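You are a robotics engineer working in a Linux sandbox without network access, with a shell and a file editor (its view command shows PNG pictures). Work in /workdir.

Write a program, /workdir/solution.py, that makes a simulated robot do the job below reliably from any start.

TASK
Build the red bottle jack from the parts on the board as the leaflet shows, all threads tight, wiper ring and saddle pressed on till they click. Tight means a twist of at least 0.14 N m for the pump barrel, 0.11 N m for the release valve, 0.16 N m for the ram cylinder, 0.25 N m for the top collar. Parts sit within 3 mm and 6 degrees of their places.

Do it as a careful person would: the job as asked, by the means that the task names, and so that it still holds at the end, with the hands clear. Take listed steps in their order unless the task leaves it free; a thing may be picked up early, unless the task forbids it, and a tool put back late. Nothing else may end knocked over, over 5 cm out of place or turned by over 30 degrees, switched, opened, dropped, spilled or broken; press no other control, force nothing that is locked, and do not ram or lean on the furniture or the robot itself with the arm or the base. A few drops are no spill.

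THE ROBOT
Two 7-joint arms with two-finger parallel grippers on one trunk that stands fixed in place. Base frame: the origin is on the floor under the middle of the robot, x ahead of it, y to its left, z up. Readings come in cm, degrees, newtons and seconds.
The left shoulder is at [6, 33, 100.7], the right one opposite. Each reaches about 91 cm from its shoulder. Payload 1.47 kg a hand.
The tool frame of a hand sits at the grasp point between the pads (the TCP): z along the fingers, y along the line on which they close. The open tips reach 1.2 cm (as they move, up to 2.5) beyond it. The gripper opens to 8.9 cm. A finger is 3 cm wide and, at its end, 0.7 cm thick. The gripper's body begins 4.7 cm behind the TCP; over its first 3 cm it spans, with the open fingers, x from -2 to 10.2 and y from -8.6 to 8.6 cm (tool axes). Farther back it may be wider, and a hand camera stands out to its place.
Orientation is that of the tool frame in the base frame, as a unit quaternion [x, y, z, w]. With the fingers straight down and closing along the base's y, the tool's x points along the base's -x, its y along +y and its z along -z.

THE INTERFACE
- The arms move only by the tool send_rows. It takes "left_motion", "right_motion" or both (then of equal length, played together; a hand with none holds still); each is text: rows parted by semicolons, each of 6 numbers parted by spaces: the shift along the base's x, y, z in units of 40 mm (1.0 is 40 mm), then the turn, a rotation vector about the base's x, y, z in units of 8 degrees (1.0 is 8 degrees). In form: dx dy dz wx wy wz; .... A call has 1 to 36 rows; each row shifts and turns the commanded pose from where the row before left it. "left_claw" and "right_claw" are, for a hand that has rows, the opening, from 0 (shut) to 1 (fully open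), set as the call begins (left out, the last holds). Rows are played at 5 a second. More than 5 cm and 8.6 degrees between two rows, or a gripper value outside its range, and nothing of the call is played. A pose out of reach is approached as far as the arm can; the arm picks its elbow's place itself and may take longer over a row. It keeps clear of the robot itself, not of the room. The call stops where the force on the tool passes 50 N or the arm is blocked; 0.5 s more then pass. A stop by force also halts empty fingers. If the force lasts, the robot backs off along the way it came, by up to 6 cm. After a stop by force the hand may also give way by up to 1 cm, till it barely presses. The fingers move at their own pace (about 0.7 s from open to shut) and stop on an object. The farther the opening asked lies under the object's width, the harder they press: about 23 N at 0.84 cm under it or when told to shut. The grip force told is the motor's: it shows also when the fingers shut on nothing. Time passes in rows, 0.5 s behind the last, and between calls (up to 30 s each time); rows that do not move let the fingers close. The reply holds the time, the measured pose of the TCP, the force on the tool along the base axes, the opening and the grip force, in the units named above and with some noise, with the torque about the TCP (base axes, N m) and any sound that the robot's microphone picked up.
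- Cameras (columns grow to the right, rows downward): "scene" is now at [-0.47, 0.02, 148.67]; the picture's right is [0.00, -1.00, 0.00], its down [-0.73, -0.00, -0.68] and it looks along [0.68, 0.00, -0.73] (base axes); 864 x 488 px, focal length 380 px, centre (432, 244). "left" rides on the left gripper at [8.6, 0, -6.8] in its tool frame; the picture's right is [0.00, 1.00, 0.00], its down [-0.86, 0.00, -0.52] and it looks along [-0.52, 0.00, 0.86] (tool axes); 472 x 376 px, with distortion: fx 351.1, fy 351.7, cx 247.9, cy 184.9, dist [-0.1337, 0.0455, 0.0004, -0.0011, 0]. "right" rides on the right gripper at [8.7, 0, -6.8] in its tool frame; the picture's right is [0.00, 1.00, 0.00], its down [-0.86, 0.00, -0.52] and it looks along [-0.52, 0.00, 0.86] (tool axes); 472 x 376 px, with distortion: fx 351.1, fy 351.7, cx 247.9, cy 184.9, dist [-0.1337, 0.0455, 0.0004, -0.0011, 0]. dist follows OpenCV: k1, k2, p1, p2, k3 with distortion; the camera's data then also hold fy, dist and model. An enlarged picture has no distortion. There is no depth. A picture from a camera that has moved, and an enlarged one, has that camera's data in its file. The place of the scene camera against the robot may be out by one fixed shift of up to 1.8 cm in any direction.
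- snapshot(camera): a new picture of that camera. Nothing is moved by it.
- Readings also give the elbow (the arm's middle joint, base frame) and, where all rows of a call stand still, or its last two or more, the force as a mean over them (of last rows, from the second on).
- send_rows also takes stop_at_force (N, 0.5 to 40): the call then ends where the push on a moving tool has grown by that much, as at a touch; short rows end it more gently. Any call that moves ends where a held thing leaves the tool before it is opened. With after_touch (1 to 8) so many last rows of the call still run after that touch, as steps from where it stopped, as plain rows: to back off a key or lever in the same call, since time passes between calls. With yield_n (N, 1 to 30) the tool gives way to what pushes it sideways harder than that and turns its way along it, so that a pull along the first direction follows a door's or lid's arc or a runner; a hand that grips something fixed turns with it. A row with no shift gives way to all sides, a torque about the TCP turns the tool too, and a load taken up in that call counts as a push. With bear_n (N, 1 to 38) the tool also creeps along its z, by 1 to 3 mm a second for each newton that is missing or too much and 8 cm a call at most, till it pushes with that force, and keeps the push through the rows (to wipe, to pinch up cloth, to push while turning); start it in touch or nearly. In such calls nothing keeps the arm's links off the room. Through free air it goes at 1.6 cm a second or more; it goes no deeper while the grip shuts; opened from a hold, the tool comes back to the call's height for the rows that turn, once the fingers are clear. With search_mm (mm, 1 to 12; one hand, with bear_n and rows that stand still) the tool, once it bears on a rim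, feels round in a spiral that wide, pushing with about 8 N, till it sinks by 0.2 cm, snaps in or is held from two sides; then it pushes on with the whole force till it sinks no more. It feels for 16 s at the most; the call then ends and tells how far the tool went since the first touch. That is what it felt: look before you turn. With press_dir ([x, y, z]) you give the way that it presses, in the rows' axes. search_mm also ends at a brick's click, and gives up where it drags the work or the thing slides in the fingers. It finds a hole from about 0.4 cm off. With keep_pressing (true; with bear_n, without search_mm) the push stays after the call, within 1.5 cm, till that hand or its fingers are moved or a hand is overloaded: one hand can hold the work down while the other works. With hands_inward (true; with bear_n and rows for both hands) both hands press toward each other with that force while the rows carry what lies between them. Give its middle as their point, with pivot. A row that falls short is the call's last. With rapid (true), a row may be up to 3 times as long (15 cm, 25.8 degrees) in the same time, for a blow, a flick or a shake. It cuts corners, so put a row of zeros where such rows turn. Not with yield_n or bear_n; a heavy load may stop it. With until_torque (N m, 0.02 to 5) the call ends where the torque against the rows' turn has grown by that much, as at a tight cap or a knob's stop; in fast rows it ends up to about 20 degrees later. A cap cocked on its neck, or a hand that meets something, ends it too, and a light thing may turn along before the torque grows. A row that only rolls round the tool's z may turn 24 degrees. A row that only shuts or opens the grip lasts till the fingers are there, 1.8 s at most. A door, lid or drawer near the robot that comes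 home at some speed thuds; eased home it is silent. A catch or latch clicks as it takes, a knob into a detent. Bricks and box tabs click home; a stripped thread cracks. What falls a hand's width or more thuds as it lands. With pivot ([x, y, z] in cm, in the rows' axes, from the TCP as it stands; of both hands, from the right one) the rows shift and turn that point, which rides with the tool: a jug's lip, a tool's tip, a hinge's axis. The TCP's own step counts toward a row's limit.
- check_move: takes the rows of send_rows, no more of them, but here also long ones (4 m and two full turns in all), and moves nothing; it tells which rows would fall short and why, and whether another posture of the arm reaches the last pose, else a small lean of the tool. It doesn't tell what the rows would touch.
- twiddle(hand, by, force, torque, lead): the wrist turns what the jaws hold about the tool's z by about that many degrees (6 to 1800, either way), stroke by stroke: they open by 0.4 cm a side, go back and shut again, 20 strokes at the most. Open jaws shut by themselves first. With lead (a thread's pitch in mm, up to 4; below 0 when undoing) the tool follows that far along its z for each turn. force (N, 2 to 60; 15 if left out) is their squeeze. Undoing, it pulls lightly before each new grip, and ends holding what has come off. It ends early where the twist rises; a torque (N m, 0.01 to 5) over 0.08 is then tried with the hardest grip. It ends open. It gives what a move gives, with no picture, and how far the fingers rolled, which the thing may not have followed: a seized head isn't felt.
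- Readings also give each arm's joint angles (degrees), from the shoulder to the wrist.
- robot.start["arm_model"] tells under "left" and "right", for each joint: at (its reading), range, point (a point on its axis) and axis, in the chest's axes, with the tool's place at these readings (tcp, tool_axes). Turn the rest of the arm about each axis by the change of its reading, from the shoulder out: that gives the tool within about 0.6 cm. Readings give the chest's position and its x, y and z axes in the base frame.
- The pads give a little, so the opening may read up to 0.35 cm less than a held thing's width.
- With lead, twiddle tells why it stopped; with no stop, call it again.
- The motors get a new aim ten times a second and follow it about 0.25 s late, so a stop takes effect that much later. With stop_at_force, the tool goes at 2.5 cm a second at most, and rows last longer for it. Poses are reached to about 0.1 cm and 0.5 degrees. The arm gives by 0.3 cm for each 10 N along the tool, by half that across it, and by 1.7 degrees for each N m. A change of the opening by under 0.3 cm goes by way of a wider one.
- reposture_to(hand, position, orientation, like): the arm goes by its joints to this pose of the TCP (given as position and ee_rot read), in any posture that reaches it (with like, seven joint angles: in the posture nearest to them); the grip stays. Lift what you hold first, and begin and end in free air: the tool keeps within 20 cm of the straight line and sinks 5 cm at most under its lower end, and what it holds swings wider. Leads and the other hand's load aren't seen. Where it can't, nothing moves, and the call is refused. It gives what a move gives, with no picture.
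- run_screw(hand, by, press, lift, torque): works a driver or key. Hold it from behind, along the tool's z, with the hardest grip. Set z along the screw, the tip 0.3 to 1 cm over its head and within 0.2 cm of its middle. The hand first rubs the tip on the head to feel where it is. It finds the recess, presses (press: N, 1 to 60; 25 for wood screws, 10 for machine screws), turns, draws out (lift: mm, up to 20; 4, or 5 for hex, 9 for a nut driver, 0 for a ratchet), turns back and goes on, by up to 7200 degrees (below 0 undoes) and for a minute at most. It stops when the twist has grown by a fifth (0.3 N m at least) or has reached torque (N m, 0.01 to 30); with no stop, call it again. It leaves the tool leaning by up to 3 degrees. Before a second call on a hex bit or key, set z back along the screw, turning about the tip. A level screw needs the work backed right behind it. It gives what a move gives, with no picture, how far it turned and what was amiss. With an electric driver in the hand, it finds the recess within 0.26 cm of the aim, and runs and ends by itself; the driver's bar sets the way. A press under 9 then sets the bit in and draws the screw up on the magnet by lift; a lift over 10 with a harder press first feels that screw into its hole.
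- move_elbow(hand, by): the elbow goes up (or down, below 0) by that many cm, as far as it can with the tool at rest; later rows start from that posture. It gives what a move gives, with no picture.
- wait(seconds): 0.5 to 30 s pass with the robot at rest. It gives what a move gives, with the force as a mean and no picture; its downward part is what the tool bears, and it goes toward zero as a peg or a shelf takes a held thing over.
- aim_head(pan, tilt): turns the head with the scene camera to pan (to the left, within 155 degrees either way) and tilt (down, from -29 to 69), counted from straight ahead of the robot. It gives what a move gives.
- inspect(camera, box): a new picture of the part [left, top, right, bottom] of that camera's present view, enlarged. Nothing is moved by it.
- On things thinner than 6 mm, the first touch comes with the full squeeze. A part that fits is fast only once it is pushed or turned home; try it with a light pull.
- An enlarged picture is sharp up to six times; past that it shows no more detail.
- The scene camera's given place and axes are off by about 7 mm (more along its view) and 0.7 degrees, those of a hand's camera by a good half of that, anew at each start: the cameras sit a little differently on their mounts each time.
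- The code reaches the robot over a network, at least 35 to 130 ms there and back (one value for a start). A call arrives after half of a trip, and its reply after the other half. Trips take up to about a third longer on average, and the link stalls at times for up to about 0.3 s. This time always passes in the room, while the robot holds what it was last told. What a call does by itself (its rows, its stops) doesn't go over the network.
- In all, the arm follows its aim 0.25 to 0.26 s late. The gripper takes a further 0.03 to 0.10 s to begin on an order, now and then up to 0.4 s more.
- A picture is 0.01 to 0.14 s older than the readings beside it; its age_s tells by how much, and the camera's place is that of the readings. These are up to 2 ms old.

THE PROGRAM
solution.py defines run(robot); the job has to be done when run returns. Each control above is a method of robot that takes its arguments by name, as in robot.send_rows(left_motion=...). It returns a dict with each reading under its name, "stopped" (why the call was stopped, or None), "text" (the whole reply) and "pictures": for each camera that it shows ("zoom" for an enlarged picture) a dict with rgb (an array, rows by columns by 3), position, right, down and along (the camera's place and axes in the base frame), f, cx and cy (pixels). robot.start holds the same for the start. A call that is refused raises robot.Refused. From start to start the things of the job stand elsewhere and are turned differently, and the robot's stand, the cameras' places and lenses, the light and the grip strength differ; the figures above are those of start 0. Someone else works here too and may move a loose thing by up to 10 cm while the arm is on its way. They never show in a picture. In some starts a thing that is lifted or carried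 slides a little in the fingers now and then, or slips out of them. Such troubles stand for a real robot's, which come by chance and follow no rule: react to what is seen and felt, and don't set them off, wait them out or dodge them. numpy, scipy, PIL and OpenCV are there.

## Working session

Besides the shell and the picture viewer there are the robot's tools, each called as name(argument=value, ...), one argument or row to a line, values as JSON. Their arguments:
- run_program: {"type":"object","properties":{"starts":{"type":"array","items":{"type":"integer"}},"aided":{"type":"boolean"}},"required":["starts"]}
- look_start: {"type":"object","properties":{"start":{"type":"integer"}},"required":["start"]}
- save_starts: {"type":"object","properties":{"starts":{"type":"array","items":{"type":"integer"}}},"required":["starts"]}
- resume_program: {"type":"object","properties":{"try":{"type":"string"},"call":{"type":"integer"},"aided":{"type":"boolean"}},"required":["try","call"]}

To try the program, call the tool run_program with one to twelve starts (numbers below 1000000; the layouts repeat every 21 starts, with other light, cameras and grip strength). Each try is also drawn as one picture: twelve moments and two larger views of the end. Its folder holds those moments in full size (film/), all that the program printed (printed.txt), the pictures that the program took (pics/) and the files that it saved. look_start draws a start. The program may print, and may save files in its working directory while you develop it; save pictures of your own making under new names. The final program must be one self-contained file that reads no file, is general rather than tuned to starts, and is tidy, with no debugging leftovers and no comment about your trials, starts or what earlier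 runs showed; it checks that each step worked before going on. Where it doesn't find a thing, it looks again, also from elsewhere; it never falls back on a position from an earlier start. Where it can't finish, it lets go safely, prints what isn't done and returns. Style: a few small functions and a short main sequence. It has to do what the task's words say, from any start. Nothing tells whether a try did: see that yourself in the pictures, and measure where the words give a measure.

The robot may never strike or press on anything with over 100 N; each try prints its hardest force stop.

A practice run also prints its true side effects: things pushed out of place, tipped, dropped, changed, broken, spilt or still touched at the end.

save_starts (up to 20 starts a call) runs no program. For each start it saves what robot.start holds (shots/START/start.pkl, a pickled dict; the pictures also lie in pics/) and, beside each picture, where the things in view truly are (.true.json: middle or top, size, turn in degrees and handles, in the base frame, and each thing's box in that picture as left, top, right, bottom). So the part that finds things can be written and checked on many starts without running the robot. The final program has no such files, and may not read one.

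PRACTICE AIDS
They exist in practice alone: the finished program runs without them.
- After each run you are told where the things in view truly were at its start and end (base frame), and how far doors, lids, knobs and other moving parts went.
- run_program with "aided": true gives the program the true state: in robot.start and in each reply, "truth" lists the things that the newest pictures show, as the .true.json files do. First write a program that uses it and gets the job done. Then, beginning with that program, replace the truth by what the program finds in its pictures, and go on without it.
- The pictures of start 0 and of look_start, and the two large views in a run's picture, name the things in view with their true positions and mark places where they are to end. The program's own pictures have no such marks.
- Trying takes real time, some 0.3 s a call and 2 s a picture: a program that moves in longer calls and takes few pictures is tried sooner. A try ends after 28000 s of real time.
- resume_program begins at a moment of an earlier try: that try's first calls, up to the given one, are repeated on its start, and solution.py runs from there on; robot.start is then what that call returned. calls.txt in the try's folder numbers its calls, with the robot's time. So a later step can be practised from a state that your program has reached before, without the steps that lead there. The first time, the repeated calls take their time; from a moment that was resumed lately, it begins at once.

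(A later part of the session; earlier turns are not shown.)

```bash
cd /workdir; ls runs | tail -12; wc -l dev/src/*.py; tail -40 runs/030_start45/trace.txt; cat runs/030_start45/printed.txt | tail
```

```text
028_start50
028_start52
028_start53
028_start58
028_start60
030_start45
030_start47
030_start48
030_start55
030_start59
030_start60
030_start71
  203 dev/src/a_base.py
  105 dev/src/b_parts.py
  228 dev/src/c_arm.py
  148 dev/src/d_view.py
   54 dev/src/e_fit.py
  193 dev/src/f_find.py
   79 dev/src/g_site.py
  244 dev/src/h_plan.py
  204 dev/src/i_look.py
  355 dev/src/j_work.py
    1 dev/src/z_dev.py
 1814 total
 #31 seated slr 1.24 [0.05 0. 0.04] tilt 0.0 ERR [ 0.07 -0.01 -0.01] 0
STATE 4 call 572 t 801.0 cpu 87s rss 445MB
 #32 still slr 0.94 tilt 90.0 ERR [0.05 0.04 0.09] 90
ram cylinder left pitch -120.0 w 3.0 3.29 False t 801.0 call 575
 #33 take slr 0.92 [0.02 0.01 0. ] tilt 90.0 ERR [0. 0.05 0.12] 90
 shut 2.9 [ 0.2 -0.7 0.1] 27.5
 #34 held slr 0.76 [0. 0. 0.] -0.0 tilt 90.5 ERR [0.05 0.01 0.06] 91
 put [ 0.02 0.05 -0. ] [ 0.7 0.9 -2.6] TRUE [-10.01 -9.89 -4.07] 90 -135.0
 board check 0.66 [ 0.01 -0.01] -0.06
 #35 still slr 1.3 tilt 90.0 ERR [ 0.01 -0.07 0.06] 90
ram cylinder right pitch 40.0 w 3.0 8.29 True t 882.0 call 612
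 #36 take slr 1.24 [ 0.01 -0.02 0. ] tilt 89.68 ERR [ 0.01 -0.09 0.1 ] 90
 shut 3.03 [ 1.1 0.2 -0.3] 28.1
 #37 held slr 0.68 [0. 0. 0.] -0.0 tilt 0.18 ERR [-0.08 0.03 0. ] 0
 entered True [0.01 0.03 3.14] [ 0.2 -0.3 -3.8]
 searched [ 0.03 -0.01 2.48] [ 2.4 0.5 -3.2] ['the right tool went since the first touch: [-0.06, -0.01, -0.66]', 'stopped in row 10 (right hand): it sank and bears again, or is held from two sides; the commanded pose is now the measured one']
 lowered [ 0.03 -0.01 2.48] [ 2.4 0.5 -3.2] TRUE [-0.01 0.01 2.53] 0 -124.0
 stroke 60 60.03 False [-0.02 -0.06 2.45] 3.03 [-2.8 -2. 3.4] TRUE [-0.01 0.01 2.43] 0 176.0
 pull True 0.01 [-0.8 0.3 -6.7] 3
 stroke 60 120.14 False [ 0.04 -0.03 2.36] 3.0 [-1.3 -0.4 5.4] TRUE [-0.01 0.01 2.43] 0 116.0
 stroke 60 180.21 False [-0.02 -0.03 2.32] 3.01 [-1. -0.1 6.3] TRUE [-0.01 0.01 2.43] 0 56.0
 stroke 60 240.29 False [ 0. -0.01 2.25] 3.01 [-0.8 -0.2 4.1] TRUE [-0.01 0.01 2.43] 0 -4.0
 stroke 60 300.47 False [-0. 0.02 2.18] 2.99 [-3.5 -1.4 5.6] TRUE [-0.01 0.01 2.33] 0 -64.0
 stroke 60 360.33 False [ 0.01 -0.01 2.16] 3.0 [-2.2 -1.6 5. ] TRUE [-0.01 0.01 2.33] 0 -123.0
 stroke 60 420.75 False [ 0.05 -0.01 2.08] 3.0 [-6.2 -2.2 7.5] TRUE [-0.01 0.01 2.33] 0 177.0
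 stroke 60 480.73 False [ 0.04 -0.02 2.06] 2.98 [-0.4 1.7 6.8] TRUE [-0.01 0.01 2.33] 0 117.0
 stroke 60 540.56 False [ 0.05 -0.05 2.06] 2.99 [-0.3 1. 6.7] TRUE [-0.01 0.01 2.23] 0 58.0
 stroke 60 600.48 False [-0.01 0.01 2.03] 3.01 [-2.8 -0.5 6.3] TRUE [-0.01 0.01 2.23] 0 -2.0
 stroke 60 660.6 False [0.05 0. 1.99] 3.01 [-1. -1.3 5.5] TRUE [-0.01 0.01 2.23] 0 -61.0
 stroke 60 720.57 False [ 0.02 -0.01 1.95] 2.99 [-1.2 -0.3 6.2] TRUE [-0.01 0.01 2.23] 0 -121.0
 stroke 60 780.64 False [ 0.01 -0.02 1.94] 3.0 [-2.1 -1. 5.7] TRUE [-0.01 0.01 2.13] 0 -180.0
 stroke 60 840.55 False [ 0.04 -0. 1.91] 2.96 [-1.3 0.4 6.8] TRUE [-0.01 0.01 2.13] 0 121.0
 stroke 60 900.73 False [ 0.04 -0.01 1.88] 2.94 [-2.2 -0.7 4.7] TRUE [0.09 0.01 2.13] 0 62.0
 stroke 60 960.91 False [0.04 0.07 1.81] 2.89 [-3.1 -0.6 5.5] TRUE [0.09 0.01 2.13] 0 9.0
 stroke 60 1020.66 False [ 0.04 -0. 1.85] 2.87 [-4. -1.2 6.7] TRUE [0.09 0.01 2.03] 0 -50.0
 stroke 60 1080.61 False [-0.03 0.06 1.83] 2.88 [-1.3 -0.4 8. ] TRUE [0.09 0.01 2.03] 0 -109.0
 stroke 60 1133.63 True [ 0.03 -0.15 1.71] 2.95 [-1.7 1. 0.2] TRUE [-0.01 0.01 2.03] 0 -124.0
TROUBLE the right arm would have to stretch too far call 863
 #38 held slr 0.4 [-0.17 0.85 -0.04] 12.12 tilt 11.13 ERR [ 0.15 -0.52 -0.49] 0
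END 1199.3 4 cpu 108s rss 445MB
The check valve is fitted.
The pump barrel is fitted.
The pump plunger is fitted.
The release valve is fitted.
Trying again, as the right arm would have to stretch too far.
Stopped, as the right arm would have to stretch too far. Not fitted: ram cylinder, tank seal, oil tank, ram, top collar, wiper ring, saddle
```

```bash
cd /workdir/dev; cat src/a_base.py src/b_parts.py src/c_arm.py
```

```text
"""Build the red bottle jack as its leaflet shows.

Lengths are in cm and angles in degrees. Poses are 4x4 matrices in the board frame: its origin is on
the board's top under the middle of the jack's base, x points to the back, y to the left and z up.
A part's own frame has its origin at its foot and z along its axis.
"""
import contextlib
import copy
import itertools
import re
from collections import Counter, namedtuple
from functools import cache, cached_property, partial

import cv2
import numpy as np
from scipy import ndimage, optimize
from scipy.spatial.transform import Rotation


class Trouble(Exception):
    """Something did not go as planned."""


# ---------------------------------------------------------------- geometry

UP = np.array([0.0, 0.0, 1.0])


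def shift(x, y=0.0, z=0.0):
    xyz = np.stack(np.broadcast_arrays(x, y, z), -1)
    pose = np.tile(np.eye(4), xyz.shape[:-1] + (1, 1))
    pose[..., :3, 3] = xyz
    return pose


def turn(x=0.0, y=0.0, z=0.0):
    vector = np.stack(np.broadcast_arrays(x, y, z), -1)
    pose = np.tile(np.eye(4), vector.shape[:-1] + (1, 1))
    matrix = Rotation.from_rotvec(vector.reshape(-1, 3), degrees=True).as_matrix()
    pose[..., :3, :3] = matrix.reshape(vector.shape + (3,))
    return pose


def inverse(pose):
    return np.linalg.inv(pose)


def carry(pose, points):
    """Points (n, 3) of a frame, as seen from outside; pose may be a stack of poses."""
    return np.asarray(points, float) @ np.swapaxes(pose[..., :3, :3], -1, -2) + pose[..., None, :3, 3]


def length(vectors):
    return np.sqrt(np.einsum('...i,...i', vectors, vectors))


def unit(vectors):
    return vectors / (length(vectors)[..., None] + 1e-9)


def wrap(angle):
    return (angle + 180) % 360 - 180


def heading(vector):
    return np.degrees(np.arctan2(vector[..., 1], vector[..., 0]))


def angle_between(a, b):
    return np.degrees(np.arccos(np.clip((unit(a) * unit(b)).sum(-1), -1, 1)))


def rotation_vector(pose):
    return Rotation.from_matrix(pose[..., :3, :3]).as_rotvec(degrees=True)


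def lean_to(axis):
    """The shortest rotation vector that takes the vertical to this axis."""
    return unit(np.cross(UP, axis) + [1e-6, 0, 0]) * angle_between(UP, axis)[..., None]


def raised(pose, height):
    return shift(0, 0, height) @ pose


def swung(pose, centre, angle):
    """The pose turned about the vertical through a point."""
    return shift(*centre) @ turn(z=angle) @ shift(*-centre) @ pose


def best(matches):
    """Of (score, thing) pairs, the one with the highest score."""
    return max(matches, key=lambda match: match[0])


def grid(*values):
    return [a.ravel() for a in np.meshgrid(*values, indexing='ij')]


@cache
def rounded_rectangle(x, y, radius, spacing):
    """Evenly spaced points round a widened rectangle, and the way outward at each."""
    angle = np.radians(np.r_[0:361:5] + 2.5)
    outward = np.c_[np.cos(angle), np.sin(angle), 0 * angle]
    corners = np.sign(outward) * [x, y, 0] + radius * outward
    run = np.r_[0, length(np.diff(corners, axis=0)).cumsum()]
    stops = np.linspace(0, run[-1], max(12, int(run[-1] / spacing)), endpoint=False)
    points = np.transpose([np.interp(stops, run, values) for values in corners.T])
    return points, unit(np.cross(np.roll(points, -1, 0) - np.roll(points, 1, 0), UP))


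class Solid:
    """A box over the ranges x, y, z, widened sideways by a radius (so also a cylinder), with a bore along z."""

    def __init__(self, x, y, z, radius=0.0, bore=0.0, colour=None, bevel=0.1):
        low, high = np.array([np.broadcast_to(span, 2) for span in (x, y, z)], float).T
        self.pose, self.half = shift(*(low + high) / 2), (high - low) / 2
        self.radius, self.bore, self.colour, self.bevel = radius, bore, colour, bevel
        self.size = self.half + [radius, radius, 0]

    def at(self, pose):
        moved = copy.copy(self)
        moved.pose = pose @ self.pose
        return moved

    def grown(self, margin):
        return Solid(*np.outer(self.half + margin * UP, (-1, 1)), self.radius + margin).at(self.pose)

    def local(self, points):
        return (points - self.pose[:3, 3]) @ self.pose[:3, :3]

    def distance(self, points, hollow=True):
        local = self.local(points)
        x, y, z = (np.abs(local) - self.half).T
        side = np.sqrt(x.clip(0) ** 2 + y.clip(0) ** 2) + np.maximum(x, y).clip(max=0) - self.radius
        if self.bore and hollow:
            side = np.maximum(side, self.bore - length(local[..., :2]))
        return np.sqrt(side.clip(0) ** 2 + z.clip(0) ** 2) + np.maximum(side, z).clip(max=0)

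    def hides(self, points, eye, margin):
        start = self.local(points)
        ray, size = self.local(eye) - start + 1e-9, self.size + margin - 0.3 * self.bevel
        one, two = (-size - start) / ray, (size - start) / ray
        enter, leave = np.minimum(one, two).max(1).clip(0), np.maximum(one, two).min(1).clip(max=1)
        if not self.half[:2].any():
            speed = length(ray[:, :2])
            nearest = -(start * ray)[:, :2].sum(1) / speed ** 2
            miss = length((start + nearest[:, None] * ray)[:, :2])
            chord = np.sqrt((size[0] ** 2 - miss ** 2).clip(0)) / speed
            enter, leave = np.maximum(enter, nearest - chord), np.minimum(leave, nearest + chord)
        widest = np.maximum(*[length((start + t[:, None] * ray)[:, :2]) for t in (enter, leave)])
        return (enter < leave) & ((widest > self.bore - margin) | (self.bore == 0))

    def rim(self, spacing):
        return rounded_rectangle(*self.half[:2], self.radius, spacing)

    def balls(self):
        """Rows (x, y, z, radius) of spheres that fill the solid."""
        radius = self.size.min()
        steps = [np.linspace(-room, room, 1 + int(np.ceil(1.6 * room / max(radius, 0.55) - 0.01))) for room in self.size - radius]
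        centres = carry(self.pose, np.transpose(grid(*steps)))
        return np.c_[centres, np.full(len(centres), radius)]

    def outline(self, eye, spacing):
        """Points on the edges that are seen from the eye, and the way outward at each."""
        eye, points, outward = self.local(eye), [], []
        walls = [(1, *self.rim(spacing))] + [(-1, *rounded_rectangle(0, 0, self.bore, spacing))] * (self.bore > 0)
        for (facing, rim, side), end in itertools.product(walls, (-UP, UP)):
            side, edge = facing * side, rim + end * self.half
            on_side, on_end = ((eye - edge) * side).sum(1), (eye - edge) @ end
            normal = unit(on_end[:, None] * side - on_side[:, None] * end) * np.sign(on_end)[:, None]
            rounding = np.where((on_side * on_end < 0)[:, None], normal - side - end, -0.8 * side)
            shown = (on_side > 0) | (on_end > 0)
            points.append((edge + self.bevel * (facing > 0) * rounding)[shown])
            outward.append(normal[shown])
        rim, _ = self.rim(self.size[0] / 15)
        bearing = np.angle(1 - (rim[:, 0] + 1j * rim[:, 1]) / (eye[0] + 1j * eye[1] + 1e-9))
        heights = np.arange(spacing / 2 - self.half[2], self.half[2] - spacing / 4, spacing)[:, None] * UP
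        for sign in (-1, 1) * bool(np.ptp(bearing) < 2.5):
            foot = rim[np.argmax(sign * bearing)]
            points.append(foot + heights)
            outward.append(0 * heights + sign * unit(np.cross(UP, foot - eye)))
        return carry(self.pose, np.vstack(points)), np.vstack(outward) @ self.pose[:3, :3].T


def distance(solids, points, far=3.0):
    """The signed distance from each point to the nearest solid, as far as it is under `far`."""
    flat = points.reshape(-1, 3)
    nearest, (x, y, z) = np.full(len(flat), far), flat.T.copy()
    low, high = flat.min(0, initial=np.inf), flat.max(0, initial=-np.inf)
    for solid in solids:
        extent = np.abs(solid.pose[:3, :3]) @ solid.size + far
        start, end = solid.pose[:3, 3] - extent, solid.pose[:3, 3] + extent
        if np.all(end > low) and np.all(start < high):
            near = np.flatnonzero((x > start[0]) & (x < end[0]) & (y > start[1]) & (y < end[1]) & (z < end[2]))
            nearest[near] = np.minimum(nearest[near], solid.distance(flat[near]))
    return nearest.reshape(points.shape[:-1])


def hidden(solids, points, eye, margin=-0.02):
    return np.any([solid.hides(points, eye, margin) for solid in solids] + [np.zeros(len(points), bool)], axis=0)


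# ---------------------------------------------------------------- the parts and the board

BENCH, BENCH_EDGE = -1.4, -18.0


Heights = namedtuple('Heights', 'clear entry free seated')


class Part:
    """A part's shape, and how it is fitted.

    It is held by the piece numbered `hold` and goes on the base at `y`. On the way down its foot passes these
    heights: clear of all below, at the entry of its seat, far enough in to be let go or screwed, and seated.
    Where the hand has too little room, it may be let go higher by one of the `drops`.
    A reversible part looks the same from both ends."""

    def __init__(self, name, pieces, heights, y=0.0, hold=-1, twist=0.0, clicks=False, drops=(0,), reversible=False, holder=None):
        self.name, self.pieces, self.heights, self.y = name, pieces, Heights(*heights), y
        self.twist, self.clicks, self.drops, self.reversible, self.holder = twist, clicks, drops, reversible, holder
        self.handle, self.fastens = pieces[hold], bool(twist or clicks)
        self.width, self.round = 2 * self.handle.size[1], self.handle.radius > 0
        self.height = max(piece.pose[2, 3] + piece.half[2] for piece in pieces)
        self.ends = np.outer((0, self.height), UP)
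        self.spacing = np.clip(self.height / 12, 0.25, 0.5)
        self.skin = np.vstack([carry(piece.pose, piece.rim(0.9)[0] + z * UP) for piece in pieces
                               for z in np.linspace(-1, 1, 3 + int(2 * piece.half[2])) * piece.half[2]])

    def seat(self, height, spin=86):
        """The part's pose over its seat. A wing that is put in with this spin ends up along the base."""
        return shift(0, self.y, height) @ turn(z=spin)

    def is_over_seat(self, pose):
        return length(pose[:2, 3] - (0, self.y)) < 0.35 and angle_between(pose[:3, 2], UP) < 6

    def is_engaged(self, pose):
        """Whether the part is so far in that it only needs turning or pressing."""
        return self.fastens and self.is_over_seat(pose) and pose[2, 3] < self.heights.free + 0.35

    def middle(self, pose):
        return pose[..., :3, 3] + pose[..., :3, 2] * self.height / 2

    def reversed(self, pose):
        return pose @ shift(0, 0, self.height) @ turn(x=180)

    def look_alikes(self, pose):
        """The pose, and others that are easily mistaken for it: end for end, or with the wing turned."""
        mirrored = shift(0, 0, np.linspace(self.height, 2 * self.handle.pose[2, 3], 0 if self.reversible else 4))
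        return [*pose @ turn(z=np.arange(0, 1 if self.round else 180, 30)), *pose @ mirrored @ turn(x=180)]

    def solids(self, pose):
        return [piece.at(pose) for piece in self.pieces]


def tube(low, high, radius, bore, colour, bevel=0.12):
    return Solid(0, 0, (low, high), radius, bore, colour, bevel)


def post(x, y, long, wide, high, bore=0.0):
    return Solid((x - long / 2, x + long / 2), (y - wide / 2, y + wide / 2), (0, high), bore=bore)


PARTS = [
    Part('check valve', [tube(0.26, 0.38, 0.75, 0, 'yellow', 0), tube(1.42, 1.54, 0.75, 0, 'yellow', 0),
                         tube(0, 1.8, 0.74, 0, 'yellow', 0.2)],
         (3.4, 3.4, 2.9, 0.8), y=-5.2, drops=(0, 0.35, 0.6, 0.9), reversible=True),
    Part('pump barrel', [tube(0, 0.6, 0.78, 0.55, 'steel'), tube(0.6, 2.2, 1.2, 0.55, 'steel'), tube(2.2, 4.6, 1.03, 0.58, 'steel')],
         (3.4, 3.4, 3.24, 2.78), y=-5.2, twist=0.14),
    Part('pump plunger', [tube(0, 3.5, 0.52, 0, 'steel'), tube(3.5, 5.4, 0.83, 0, 'black', 0.25)],
         (7.4, 7.4, 5.5, 3.8), y=-5.2),
    Part('release valve', [tube(0, 2.5, 0.45, 0, 'steel'), Solid((-1.5, 1.5), (-0.3, 0.3), (2.5, 4.1), colour='yellow')],
         (2.0, 2.0, 1.28, 0.83), y=5.2, twist=0.11, holder=shift(-8.5, 12.2) @ turn(z=90)),
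    Part('ram cylinder', [tube(0, 11.2, 1.5, 1.15, 'steel')],
         (3.3, 3.3, 2.46, 2.0), twist=0.16, reversible=True),
    Part('tank seal', [tube(0, 0.6, 2.8, 2.42, 'black')],
         (13.2, 3.3, 2.6, 2.0), reversible=True, holder=shift(-8, 20.5, 1.2)),
    Part('oil tank', [tube(0, 9.6, 2.7, 2.43, 'red')],
         (13.2, 3.3, 2.6, 2.6), reversible=True),
    Part('ram', [tube(0, 14.2, 1.1, 0, 'steel'), tube(12.9, 14.2, 1.1, 0.58, 'steel'), tube(0.25, 0.85, 1.11, 0, 'blue', 0)],
         (13.2, 13.2, 3.0, 2.0), hold=0, holder=shift(1, -12.8)),
    Part('top collar', [tube(0, 1.2, 2.8, 1.5, 'red'), tube(1.2, 2.5, 2.15, 1.15, 'red')],
         (16.25, 15.2, 12.7, 12.18), hold=0, twist=0.25),
    Part('wiper ring', [tube(0, 0.9, 1.6, 1.15, 'blue', 0.2)],
         (16.25, 16.25, 14.68, 14.68), clicks=True, reversible=True, holder=shift(-9.3, 4.5, 1.2)),
    Part('saddle', [tube(0, 1.3, 0.55, 0, 'steel'), tube(1.3, 2.3, 1.5, 0, 'black', 0.22), tube(2.29, 2.3, 1.08, 0.88, 'black', 0)],
         (16.25, 16.25, 15.0, 15.0), hold=1, clicks=True),
]
WIPER_RING = PARTS[-2]
BASE = [Solid((-2.7, 2.7), (-5.8, 5.8), (0, 0.7), 1.2), Solid((-2.1, 2.1), (-5.45, 5.45), (0.7, 2), 1.2),
        Solid(0, 0, (2, 3.3), 2.35, 1.55), Solid(0, -5.2, (2, 3.4), 1.3, 0.83), Solid(0, 5.2, (1.99, 2), 0.55, bevel=0)]
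HOLDERS = [post(-9.3, -4, 2.3, 2.3, 1, 0.65), post(-8.5, -17.5, 3, 3, 0.4, 0.85), post(-8.5, -23.2, 2.5, 2.5, 1.8, 0.62),
           post(1, -12.8, 3.7, 3.7, 2, 1.2), post(1, 13, 4.5, 4.5, 1.2, 1.6), post(-8.5, 12.2, 2.5, 2.5, 1.4, 0.6),
           *[post(-9.3, 4.5 + y, 3.8, 0.8, 1.2) for y in (-1.1, 1.1)],
           *[post(-8, 20.5 + y, 6.2, 0.8, 1.2) for y in (-1.8, 1.8)],
           *[post(x, 0, 1, 10.4, 0.6) for x in (-4.5, 4.5)], *[post(0, y, 5, 1, 0.6) for y in (-7.6, 7.6)]]
BENCH_TOP = Solid((BENCH_EDGE, 80), (-150, 150), (BENCH - 5, BENCH))
BACK_OF_BENCH = Solid((27, 80), (-150, 150), (BENCH, 10))
BOARD = Solid((-13.5, 6.5), (-28, 28), (BENCH + 0.2, 0))
VICE = [Solid((-15.3, -6), (-49.5, -35.5), (BENCH, 0), 1.5), Solid((-15, -4.3), (-47.2, -37.8), (0, 5.6)),
        Solid((-18, -10.5), (-48.6, -36.4), (7, 11.3)), Solid((-23, -14), (-46, -39), (0, 9)),
        Solid((-24.3, -23.1), (-51, -34), (2.6, 3.8))]
ROOM_FOR_LEAFLET = Solid((-12, 8), (30, 85), (BENCH, 24))
LEAFLET = [Solid((-9.6, 9.6), (-21, 21), (BENCH, BENCH + 0.3)),
           Solid((0, 0.4), (-21, 21), (0, 30)).at(shift(-9.6, 0, BENCH) @ turn(y=28))]


# ---------------------------------------------------------------- the arms

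FINGERS_DOWN = turn(x=180)
OPEN = 8.9
LENS, LENS_AXIS = np.array([8.66, 0, -6.8]), np.array([-0.5168, 0, 0.8561])
UPPER_ARM, FOREARM, WRIST_OFFSET, HAND_LENGTH = 29.8, 35.1, 7.6, 24.7
FULL_STRETCH = 63.7


def tip_reach(opening):
    """How far the finger tips lie beyond the TCP: their linkage swings them forward as they close."""
    return np.sqrt(5.5 ** 2 - (opening / 2 - 0.9) ** 2) - 3.0


def hand_solids(opening, play=0.0):
    """The fingers with room to open by `play`, their linkage, the body, the camera and the wrist, in the tool frame."""
    tip, inner, outer = tip_reach(opening), opening / 2, (opening + play) / 2
    finger = [Solid((-1.5, 1.5), (inner, outer + 0.68), (tip - 4.1, tip)),
              Solid((-1.0, 1.0), (inner, outer + 1.4), (tip - 4.5, tip - 0.9)),
              Solid((-1.0, 1.0), (inner, outer + 2.3), (tip - 6, tip - 3.3)),
              Solid((-1.6, 1.6), (inner + 0.5, 5.8 + 0.72 * outer), (-9, tip - 4.8)),
              Solid((1.0, 2.7), (-4.2, 4.2), (-6.3, -4.6))]
    body = [Solid((-2.4, 2.4), (-5.2, 5.2), (-9.8, -5)), Solid((-3.8, 3.8), (-4.8, 4.8), (-15.5, -7.9)),
            Solid((7.2, 11.4), (-2.1, 2.1), (-10.2, -6)), Solid((4, 8), (-1.5, 1.5), (-12.5, -9.5)),
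            Solid((-5.7, -2.5), (-1.9, 1.9), (-12.4, -8.1)), Solid(0, 0, (-30, -13), 4.4)]
    return finger + [solid.at(turn(z=180)) for solid in finger] + body


@cache
def hand_balls(opening, play=0.0):
    """Rows (x, y, z, radius) of spheres that cover the hand, with the corners of its pads."""
    outer = (opening + play) / 2 + 0.6
    corners = grid((-1.42, 1.42), (-outer, -opening / 2, opening / 2, outer), tip_reach(opening), 0)
    return np.vstack([np.transpose(corners)] + [solid.balls() for solid in hand_solids(opening, play)])


def tool_pose(point, lean, roll):
    """The tool at a point, leaning by a level rotation vector, with its camera toward the heading `roll`."""
    return shift(*np.moveaxis(point, -1, 0)) @ turn(*np.moveaxis(lean, -1, 0)) @ turn(z=roll) @ FINGERS_DOWN


def viewing_pose(target, lean, roll, reach):
    """A tool pose whose camera looks at the target from so far away."""
    return tool_pose(target, lean, roll) @ shift(*-(LENS + np.multiply.outer(reach, LENS_AXIS)).T)


class Arm:
    """One arm: its last readings in the board frame, a model of its reach, and checked moves."""

    def __init__(self, robot, name, sounds):
        self.robot, self.name, self.sounds = robot, name, sounds
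        self.side = 1 if name == 'left' else -1
        self.from_robot = np.eye(4)
        self.mount = np.add(robot.start['chest position'], robot.start['arm_model'][name]['point'][0])
        self.reply = robot.start
        self.part = self.held = self.width = self.parked_joints = None

    def reading(self, what):
        return np.array(self.reply[f'{self.name}_{what}'], float)

    @property
    def pose(self):
        pose = shift(*self.reading('position'))
        pose[:3, :3] = Rotation.from_quat(self.reading('ee_rot')).as_matrix()
        return self.from_robot @ pose

    @property
    def shoulder(self):
        return carry(self.from_robot, [self.mount])[0]

    @property
    def elbow(self):
        return carry(self.from_robot, [self.reading('elbow')])[0]

    @property
    def opening(self):
        return float(self.reading('gripper_width'))

    @property
    def force(self):
        return self.from_robot[:3, :3] @ self.reading('wrist_force')

    @property
    def foot(self):
        """Where the foot of the held part is."""
        return (self.pose @ self.held)[:3, 3]

    def posture(self, poses):
        """Wrist, elbow, stretch, and the last two joints' angles that the arm roughly takes at tool poses."""
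        axis = poses[..., :3, 2]
        back = poses[..., :3, 3] - HAND_LENGTH * axis
        elbow = self.shoulder
        for _ in range(2):
            inward = unit(np.cross(axis, np.cross(elbow - back, axis)))
            wrist = back + WRIST_OFFSET * inward
            stretch, line = length(wrist - self.shoulder), unit(wrist - self.shoulder)
            along = np.clip((UPPER_ARM ** 2 - FOREARM ** 2 + stretch ** 2) / (2 * stretch), -UPPER_ARM, UPPER_ARM)
            across = unit(np.cross(UP, line))
            out = np.cross(line, across)
            elbow = self.shoulder + along[..., None] * line + (np.sqrt(UPPER_ARM ** 2 - along ** 2) - 7)[..., None] * out
        roll = np.degrees(np.arctan2(-(inward * poses[..., :3, 1]).sum(-1), -(inward * poses[..., :3, 0]).sum(-1)))
        return wrist, elbow, stretch, angle_between(wrist - elbow, axis), roll

    def strain(self, poses):
        """Zero for easy poses, rising toward the arm's limits, and infinite beyond them."""
        _, _, stretch, bend, roll = self.posture(poses)
        excess = np.stack([(stretch - 61) / (FULL_STRETCH - 61), (28 - stretch) / 8, (np.abs(roll) - 135) / 28,
                           (55 - bend) / 25, (bend - 135) / 20]).clip(0)
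        return np.where(excess.max(0) > 1, np.inf, (excess ** 2).sum(0))

    def coordinates(self, pose):
        """Position, lean and roll of a pose; the roll is counted the way the last joint can turn."""
        lean = lean_to(-pose[:3, 2])
        roll = heading((turn(*-lean) @ pose)[:3, 0])
        middle = heading(pose[:3, 3] - self.shoulder) + self.posture(pose)[4]
        return np.r_[pose[:3, 3], lean, middle + wrap(roll - middle)]

    def path(self, stops, step=3.0, swing=7.5):
        """Closely spaced poses through the stops."""
        poses = [stops[0][None]]
        for a, b in itertools.pairwise(map(self.coordinates, stops)):
            d = b - a
            count = int(max(length(d[:3]) / step, 1.05 * np.hypot(length(d[3:6]), d[6]) / swing)) + 1
            while True:
                c = np.linspace(a, b, count + 1)
                leg = tool_pose(c[:, :3], c[:, 3:6], c[:, 6])
                if length(rotation_vector(leg[1:] @ inverse(leg[:-1]))).max() <= swing:
                    break
                count += 1
            poses.append(leg[1:])
        return np.concatenate(poses)

    def rows(self, poses):
        """The steps between poses, in the robot's axes and the rows' units."""
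        if self.posture(poses[1:])[2].max() > FULL_STRETCH + 0.6:
            raise Trouble(f'the {self.name} arm would have to stretch too far')
        poses = inverse(self.from_robot) @ poses
        return np.c_[np.diff(poses[:, :3, 3], axis=0) / 4, rotation_vector(poses[1:] @ inverse(poses[:-1])) / 8]

    def motion(self, rows):
        return {f'{self.name}_motion': ';'.join(' '.join(f'{v:.4f}' for v in row) for row in rows)}

    def send(self, rows, opening=None, **options):
        if opening is not None:
            options[f'{self.name}_claw'] = float(np.clip(opening / OPEN, 0, 1))
        self.listen(self.robot.send_rows(**self.motion(rows), **options))
        return self.reply['stopped']

    def listen(self, reply):
        self.reply = reply
        self.sounds += re.findall(r'\w+', ' '.join(re.findall(r'heard:(.*)', reply['text'])))

    def rest(self, rows=1, opening=None, **options):
        return self.send(np.zeros((rows, 6)), opening, **options)

    def within_reach(self, poses):
        """The poses, drawn toward the shoulder where they would stretch the arm too far."""
        for _ in range(10):
            excess = (self.posture(poses)[2] - FULL_STRETCH + 0.1).clip(0)
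            if excess.max() < 0.02:
                break
            poses = shift(*(unit(self.shoulder - poses[..., :3, 3]).T * 1.1 * excess)[:2]) @ poses
        return poses

    def can_follow(self, poses):
        try:
            rows = self.rows(poses[np.linspace(0, len(poses) - 1, min(len(poses), 37)).round().astype(int)])
            return 'every row is in reach' in self.robot.check_move(**self.motion(rows))['text']
        except (Trouble, self.robot.Refused):
            return False

    def raise_elbow(self):
        """The elbow drifts sideways as the arm moves; keep it on top, clear of the bench."""
        across = unit(np.cross(UP, self.posture(self.pose)[0] - self.shoulder))
        if abs((self.elbow - self.shoulder) @ across) > 8:
            with contextlib.suppress(self.robot.Refused):
                self.listen(self.robot.move_elbow(hand=self.name, by=25))

    def reposture(self, pose):
        pose = inverse(self.from_robot) @ pose
        joints = self.reading('joint angles') if self.parked_joints is None else self.parked_joints
        trace('REPOSTURE', self.reading('joint angles'), joints)  # DEV
        self.listen(self.robot.reposture_to(hand=self.name, position=pose[:3, 3].tolist(), like=joints.tolist(),
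                                            orientation=Rotation.from_matrix(pose[:3, :3]).as_quat().tolist()))

    def follow(self, poses, wary=False):
        """Go through the poses; the wary steps are slow, and end at a touch."""
        rows = self.rows(poses)
        for slow, steps in itertools.groupby(zip(np.broadcast_to(wary, len(rows)), rows), key=lambda step: step[0]):
            stretch = [piece for _, row in steps for piece in ([row] if length(row[:3]) < 1.2 else [row / 2] * 2)]
            for some in np.array_split(stretch, 1 + len(stretch) // 15):
                self.raise_elbow()
                stopped = self.send(some, **{'stop_at_force': 7} if slow else {})
                if stopped or 'out of reach' in self.reply['text']:
                    raise Trouble(f'the {self.name} arm did not get there ({stopped or "out of reach"})')

    def go(self, *stops, step=3.0):
        poses = self.within_reach(self.path([self.pose, *stops], step))
        self.follow(np.vstack([[self.pose], poses[1:]]))
        if length((poses[-1] - self.pose)[:3, 3]) > 0.4:
            self.follow(self.path([self.pose, poses[-1]]))

    def feel(self, goal, force, step=0.4):
        """Go toward a pose, and tell whether something was touched on the way."""
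        rows = self.rows(self.path([self.pose, goal], step))
        return any(self.send(rows[first:first + 36], stop_at_force=force) for first in range(0, len(rows), 36))

    def solids(self):
        links = [Solid(0, 0, (-5, length(end - self.elbow) + 5), 5.5).at(shift(*self.elbow) @ turn(*lean_to(end - self.elbow)))
                 for end in (self.shoulder, self.posture(self.pose)[0])]
        return links + [solid.at(self.pose) for solid in hand_solids(self.opening)]

    def settle(self, goal, point=(0, 0, 2.5), within=0.06):
        """Correct what the joints' friction leaves over at a point of the tool; tell whether something was touched."""
        for gain in (1, 0.8, 0.6, 0.6, 0.6, 0.6):
            if length(carry(goal, [point]) - carry(self.pose, [point]))[0] < within:
                break
            if self.send(gain * self.rows(self.path([self.pose, goal], 0.3)), stop_at_force=6):
                return True
        return False

    def parking_pose(self, work):
        """Beside the robot and out of the other arm's way, with the hand's camera on the work."""
        bearing = heading(self.shoulder - work) - 25 * self.side
        lean = carry(turn(z=bearing), [[0, 30, 0]])[0]
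        return self.within_reach(viewing_pose(work + 4 * UP, lean, bearing, np.clip(length(self.shoulder - work) - 19, 60, 78)))
```

```bash
cd /workdir/dev; cat src/j_work.py
```

```text
# ---------------------------------------------------------------- handling the parts

DOWNWARD = [0, 0, -1]
SHORTEST_THREAD = 900
HOVER, EMPTY = 2.2, 0.25


def clear_of(part, pose, tool, width):
    """The tool pose, drawn up between its own pads till they are above the part."""
    away = unit(UP - tool[2, 1] * tool[:3, 1])
    depth = (carry(pose, part.skin) @ away).max() - (carry(tool, hand_balls(width)[:8, :3]) @ away).min()
    return shift(*away * (depth + 1.2)) @ tool


def take(site, move):
    """Grip a part, after a last look at it from just above."""
    part, arm, pose, tip = move.part, move.arm, move.start, (0, 0, tip_reach(move.width))
    arm.width = move.width
    arm.rest(opening=arm.width + PLAY)
    travel(site, arm, clear_of(part, pose, pose @ move.grip, arm.width))
    arm.rest()
    if not part.is_engaged(pose):
        views = site.close_ups(carry(pose, part.skin))
        score, pose = match(part, pose, views, site.solids(part), (0.3, 0.2, 0.15, 0.1, 0.1), LEVEL)
        note('take', part, pose, views, score, (pose - move.start)[:3, 3])  # DEV
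        if score < 0.55 or length(part.middle(pose) - part.middle(move.start)) > 0.4:
            raise Trouble(f'the {part.name} is no longer where it was')
    pose = shift(*part.middle(pose) - part.middle(move.start)) @ move.start
    goal = pose @ move.grip
    if arm.settle(clear_of(part, pose, goal, arm.width), tip, 0.1) or arm.feel(goal, 5, 0.3) or arm.settle(goal, tip):
        trace('  touched', (arm.pose - goal)[:3, 3], arm.force)  # DEV
        if length((arm.pose - goal)[:3, 3]) > 0.2:
            site.clutter = ndimage.minimum_filter(site.clutter, (3, 3, 1)) - 0.1
            raise Trouble(f'the fingers met something beside the {part.name}')
    arm.held = inverse(move.grip)
    close_fingers(site, arm, part)
    trace('  shut', arm.opening, arm.force, arm.reading('finger_force'))  # DEV


def holds(arm):
    return abs(arm.opening - arm.width + 0.1) < 0.35


def check_grip(arm):
    if not holds(arm):
        raise Trouble(f'the {arm.part.name} is not in the fingers as it should be')


def close_fingers(site, arm, part):
    arm.rest(opening=0)
    if not holds(arm):
        arm.rest(2, opening=max(arm.width, arm.opening) + PLAY)
        raise Trouble(f'the fingers did not close on the {part.name}')
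    arm.part = part
    del site.poses[part]


def open_fingers(site, arm):
    site.poses[arm.part], arm.part = arm.pose @ arm.held, None
    arm.rest(opening=max(arm.width, arm.opening) + PLAY)


def let_go(site, arm):
    clear = clear_of(arm.part, arm.pose @ arm.held, arm.pose, arm.width)
    open_fingers(site, arm)
    arm.go(clear, step=1.5)


def measure_grip(site, arm):
    """See how the part sits between the pads: it may have slid or swung."""
    arm.rest()
    part, tool, before, others = arm.part, arm.pose, arm.pose @ arm.held, site.solids()
    freedom = np.array([np.r_[tool[:3, 0], 0, 0, 0], np.r_[tool[:3, 2], 0, 0, 0], np.r_[0, 0, 0, tool[:3, 1]]])
    views = site.close_ups(carry(raised(before, -0.7), part.skin), margin=2)
    aside, down = grid((-0.7, 0, 0.7), np.arange(-0.8, 2.5, 0.4))
    slid = shift(*np.outer(unit(np.cross(UP, tool[:3, 1])), aside) - np.outer(UP, down)) @ before
    pads = tool @ shift(0, 0, tip_reach(arm.width) - 0.6)
    tipped = pads @ turn(y=np.arange(-45, 46, 5)) @ inverse(pads) @ before
    options = [(0.28, before)]
    for guess, count in [*itertools.product(slid, (2, 3)), *itertools.product(tipped, (3,))]:
        share, pose = fit(part.pieces, guess, views, others, (0.4, 0.3, 0.2, 0.1, 0.1), part.spacing, freedom[:count])
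        has_moved = length(carry(pose - before, part.skin)).max() > 0.2
        options.append((share - 0.02 * has_moved - 0.06 * (count - 2), pose if has_moved else before))
    share, pose = best(options)  # DEV
    note('held', part, pose, views, share, (pose - before)[:3, 3], rotation_vector(inverse(tool) @ pose @ inverse(arm.held))[1])  # DEV
    arm.held = inverse(tool) @ best(options)[1]


def bring(site, arm, pose):
    """Carry the held part to a pose in free air, and measure the grip there."""
    travel(site, arm, pose @ inverse(arm.held))
    measure_grip(site, arm)


def put_down(site, arm, pose):
    bring(site, arm, raised(pose, HOVER))
    if not arm.feel(raised(pose @ inverse(arm.held), 0.5), 4, 0.3):
        arm.feel(raised(pose @ inverse(arm.held), -0.3), 2.5, 0.08)
    trace('  put', (arm.pose @ arm.held - pose)[:3, 3], arm.force, true(site, arm.part))  # DEV


def insert(site, arm, goal):
    """Bring the held part over its seat and lower it in, feeling its way past each rim."""
    part, heights, bottom = arm.part, arm.part.heights, max(goal[2, 3], arm.part.heights.free)

    def tool_at(height):
        return raised(goal, max(height, bottom) - goal[2, 3]) @ inverse(arm.held)

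    bring(site, arm, raised(goal, heights.clear + HOVER - goal[2, 3]))
    check_grip(arm)
    if awkwardness(site, arm, part, arm.width, tool_at(bottom + 0.15)[None], 0)[0] == np.inf:
        raise Trouble(f'the {part.name} has slid too far in the fingers')
    for rim in sorted({heights.clear, heights.entry}, reverse=True):
        touched = (arm.feel(tool_at(rim + 0.3), 4, 0.3) or arm.settle(tool_at(rim + 0.3), arm.held[:3, 3], 0.05)
                   or arm.feel(tool_at(rim - 0.5), 3, 0.1))
        trace('  entered', touched, arm.foot, arm.force)  # DEV
        if (touched or part.twist) and arm.foot[2] > rim - 0.2:
            arm.rest(10, bear_n=6, press_dir=DOWNWARD, search_mm=3)
            trace('  searched', arm.foot, arm.force, extra(arm.reply))  # DEV
        check_grip(arm)
        if arm.foot[2] > max(rim - 0.1, bottom + 0.3):
            raise Trouble(f'the {part.name} does not go in')
    if arm.foot[2] > bottom + 0.15 and arm.feel(tool_at(bottom), 6, 0.25) and arm.foot[2] > bottom + 0.3 and not part.clicks:
        arm.rest(10, bear_n=8, press_dir=DOWNWARD, search_mm=2)
        trace('  pushed', arm.foot, arm.force, extra(arm.reply))  # DEV
    trace('  lowered', arm.foot, arm.force, '' if part.clicks else true(site, part))  # DEV
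    if arm.foot[2] > max(bottom + 0.6, heights.clear - 4):
        raise Trouble(f'the {part.name} sticks on its way in')


def arc(pose, centre, angle, step=8):
    return swung(pose, centre, np.linspace(0, angle, 2 + int(abs(angle) / step)))


def turned_since(start, pose):
    """How far a pose is turned clockwise from the start of a stroke."""
    return wrap(heading((start @ inverse(pose))[:3, 0]) - 110) + 110


def twist(arm, centre):
    """The torque with which the work resists a clockwise turn about an upright axis, as a mean of some readings."""
    readings = []
    for _ in range(5):
        arm.rest(2)
        readings.append(arm.reading('torque')[2] + np.cross(arm.pose[:3, 3] - centre, arm.force)[2] / 100)
    return np.mean(readings)


def tighten(arm, centre):
    """Turn on in small steps, and tell whether the twist rises well past what is asked."""
    twists = []
    while len(twists) < 12 and max(twists, default=0) < arm.part.twist + 0.07:
        arm.send(arm.rows(arc(arm.pose, centre, -3 if arm.part.round else -1.5, 2)))
        twists.append(twist(arm, centre))
    trace('   tighten', np.array(twists), arm.force)  # DEV
    return max(twists) > arm.part.twist + 0.07 or np.mean(sorted(twists)[-3:]) > arm.part.twist + 0.035


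def turn_back(site, arm, centre, start):
    """Open the fingers, swing back to the start of a stroke, over the top of a wing, and grip again."""
    part = arm.part
    lowest = np.interp(site.turned[part], (0, SHORTEST_THREAD), (part.heights.free, part.heights.seated)) - 0.1
    start = raised(start, arm.pose[2, 3] - start[2, 3] + max(0, lowest - arm.foot[2]))
    (open_fingers if part.round else let_go)(site, arm)
    way = arc(raised(arm.pose, 0.3), centre, turned_since(start, arm.pose))
    above = raised(start, way[0, 2, 3] - start[2, 3])
    if arm.send(arm.rows(np.vstack([[arm.pose], way]))) or arm.settle(above, within=0.1) or arm.settle(start):
        raise Trouble(f'the hand met something beside the {part.name}')
    close_fingers(site, arm, part)


def is_caught(arm):
    """Whether the held part resists a light pull."""
    before, pull = arm.pose, 6 if arm.part.twist else 3
    for _ in range(30):
        arm.send(arm.rows(raised(before, np.r_[0, [0.1] * 5])))
        caught = arm.force[2] < -pull
        if caught or (arm.pose - before)[2, 3] > 0.4:
            break
    trace('  pull', caught, (arm.pose - before)[2, 3], arm.force, _)  # DEV
    arm.feel(before, 3, 0.1)
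    return caught


def screw(site, arm):
    """Turn the held part down its thread, stroke by stroke; tell whether it got tight.

    A part that came held from the side is only started, to be gripped anew from above."""
    part, centre = arm.part, arm.part.seat(0)[:3, 3]
    centred = shift(*(centre - arm.foot)[:2]) @ arm.pose
    lowest = raised(swung(centred, centre, np.arange(0, 360, SPIN)), part.heights.seated - arm.foot[2])
    on, back = best_strokes(part, awkwardness(site, arm, part, arm.width, lowest, 0.5).clip(max=20))[1][0]
    only_start = not site.turned[part] and angle_between(arm.pose[:3, 2], -UP) > 45
    for count, stroke in enumerate([on] + [on + back] * (2000 // (on + back))):
        before = arm.pose
        stopped = arm.send(arm.rows(arc(before, centre, -stroke)), bear_n=6, press_dir=DOWNWARD, until_torque=part.twist)
        site.turned[part] += turned_since(before, arm.pose)
        trace('  stroke', stroke, site.turned[part], bool(stopped), arm.foot, arm.opening, arm.force, true(site, part) if stopped or stroke == on else '')  # DEV
        check_grip(arm)
        if stopped and tighten(arm, centre):
            if site.turned[part] > SHORTEST_THREAD:
                return True
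            site.shunned.append(arm.pose)
            raise Trouble(f'the {part.name} binds before the end of its thread')
        if count == 0 and not is_caught(arm):
            break
        if only_start:
            return False
        turn_back(site, arm, centre, swung(centred, centre, back))
    site.misses[part] += 1
    return False


def has_clicked(site):
    return 'snap' in site.sounds or 'click' in site.sounds


def has_sprung(site, part):
    """Whether a catch was heard to spring open. The wiper ring's is light, and a push on the ram can undo it."""
    heard = [sound for sound in site.sounds if sound in ('snap', 'click', 'pop')]
    return 'pop' in (heard[-1:] if part is WIPER_RING else heard)


def press(site, arm):
    """Press the held part on, harder and harder; tell whether it clicked."""
    for force in (5, 8, 11):
        if not has_clicked(site):
            arm.rest(8, bear_n=force, press_dir=DOWNWARD)
            trace('  press', force, arm.foot, arm.force, extra(arm.reply))  # DEV
    site.misses[arm.part] += not has_clicked(site)
    return has_clicked(site)


def rise(site, arm):
    """Raise the held part out of its holder or its seat."""
    deep = arm.part.is_over_seat(arm.pose @ arm.held) * (arm.part.heights.clear - arm.foot[2])
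    if arm.feel(raised(arm.pose, max(2.6, deep + 0.6)), 10, 0.5):
        raise Trouble(f'the {arm.part.name} does not come up')


def carry_out(site, move):
    """Take a part, and fit it or put it down as planned; tell whether any thread or catch that it has took hold."""
    part, arm, engaged = move.part, move.arm, move.part.is_engaged(move.start)
    trace(part.name, arm.name, 'pitch', np.degrees(np.arctan2(-move.grip[0, 2], -move.grip[2, 2])), 'w', move.width, move.cost, move.final, 't', DEV['t'], 'call', DEV['calls'])  # DEV
    take(site, move)
    caught = engaged and is_caught(arm)
    if not (engaged if part.clicks else caught):
        site.turned[part] = 0
        rise(site, arm)
        check_grip(arm)
        (insert if move.final else put_down)(site, arm, move.goal)
    fast = move.final and (screw(site, arm) if part.twist else caught or not part.clicks or press(site, arm))
    let_go(site, arm)
    park(site, arm)
    return fast


def lower_and_let_go(site, arm):
    """Set the held part down on whatever is under it."""
    arm.feel(arm.within_reach(raised(arm.pose, BENCH - arm.pose[2, 3])), 3)
    let_go(site, arm)


def set_aside(site, arm):
    """Put the held part down on a free spot, unless its thread has caught it."""
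    measure_grip(site, arm)
    if not arm.part.is_engaged(arm.pose @ arm.held):
        rise(site, arm)
        put_down(site, arm, easiest_rest(site, arm))
    let_go(site, arm)


def withdraw(site, move):
    """After a mishap, put down what is still held and take the hand away."""
    part, arm = move.part, move.arm
    arm.rest(2)
    if arm.part and arm.opening > EMPTY:
        with contextlib.suppress(Trouble, site.robot.Refused):
            set_aside(site, arm)
        arm.rest(2)
    if arm.part and arm.opening > EMPTY:
        lower_and_let_go(site, arm)
    elif arm.part:
        print(f'The {part.name} slipped out of the fingers.')
        arm.part, pose = None, arm.pose @ arm.held
        site.poses[part] = part.seat(part.heights.entry) if part.is_over_seat(pose) else move.start
    arm.feel(arm.within_reach(raised(arm.pose, 4)), 7, 0.5)
    park(site, arm)


def attempt(site, part):
    """Make one move toward fitting a part; tell whether it is then home. One that does not take hold may be upside down."""
    locate(site, part)
    move = plan(site, part)
    try:
        fast = carry_out(site, move)
    except (Trouble, site.robot.Refused) as trouble:
        print(f'Trying again, as {trouble}.')
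        trace('TROUBLE', trouble, 'call', DEV['calls'])  # DEV
        site.shunned.append((move.goal if move.arm.part else move.start) @ move.grip)
        withdraw(site, move)
        fast = move.final and not part.fastens and part.is_over_seat(site.poses[part])
    if fast and is_seated(site, part):
        return True
    if has_board_moved(site):
        survey(site)
    if move.part is not part:
        locate(site, move.part)
    if part.reversible and site.misses[part] > part.clicks:
        site.poses[part], site.misses[part] = part.reversed(part.seat(part.heights.seated)), 0
    return False


def build(site):
    """Fit the parts in the leaflet's order, going back to any that has sprung loose."""
    while len(site.fitted) < len(PARTS):
        part = PARTS[len(site.fitted)]
        if not site.tries[part]: save_state(site, PARTS.index(part))  # DEV
        site.tries[part] += 1
        if site.tries[part] > 16:
            raise Trouble(f'the {part.name} could not be fitted')
        site.sounds.clear()
        if attempt(site, part):
            print(f'The {part.name} is fitted.')
            site.fitted.append(part)
            site.shunned.clear()
        if part.clicks and has_sprung(site, part):
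            print('A catch has sprung open.')
            site.fitted = [part for part in site.fitted if not part.clicks]


def give_up(site):
    """Lower whatever is still held till it touches, let it go, and take the hands away."""
    for arm in site.arms:
        with contextlib.suppress(Trouble, site.robot.Refused):
            if arm.part:
                lower_and_let_go(site, arm)
            if arm.parked_joints is not None:
                park(site, arm)


def run(robot):
    robot = Spy(robot)  # DEV
    site = Site(robot)
    DEV['site'] = site  # DEV
    try:
        face_board(site)
        survey(site)
        build(site)
    except (Trouble, robot.Refused) as trouble:
        print(f'Stopped, as {trouble}. Not fitted:', ', '.join(part.name for part in PARTS if part not in site.fitted))
        give_up(site)
    trace('END', DEV['t'], len(site.fitted), usage())  # DEV
```

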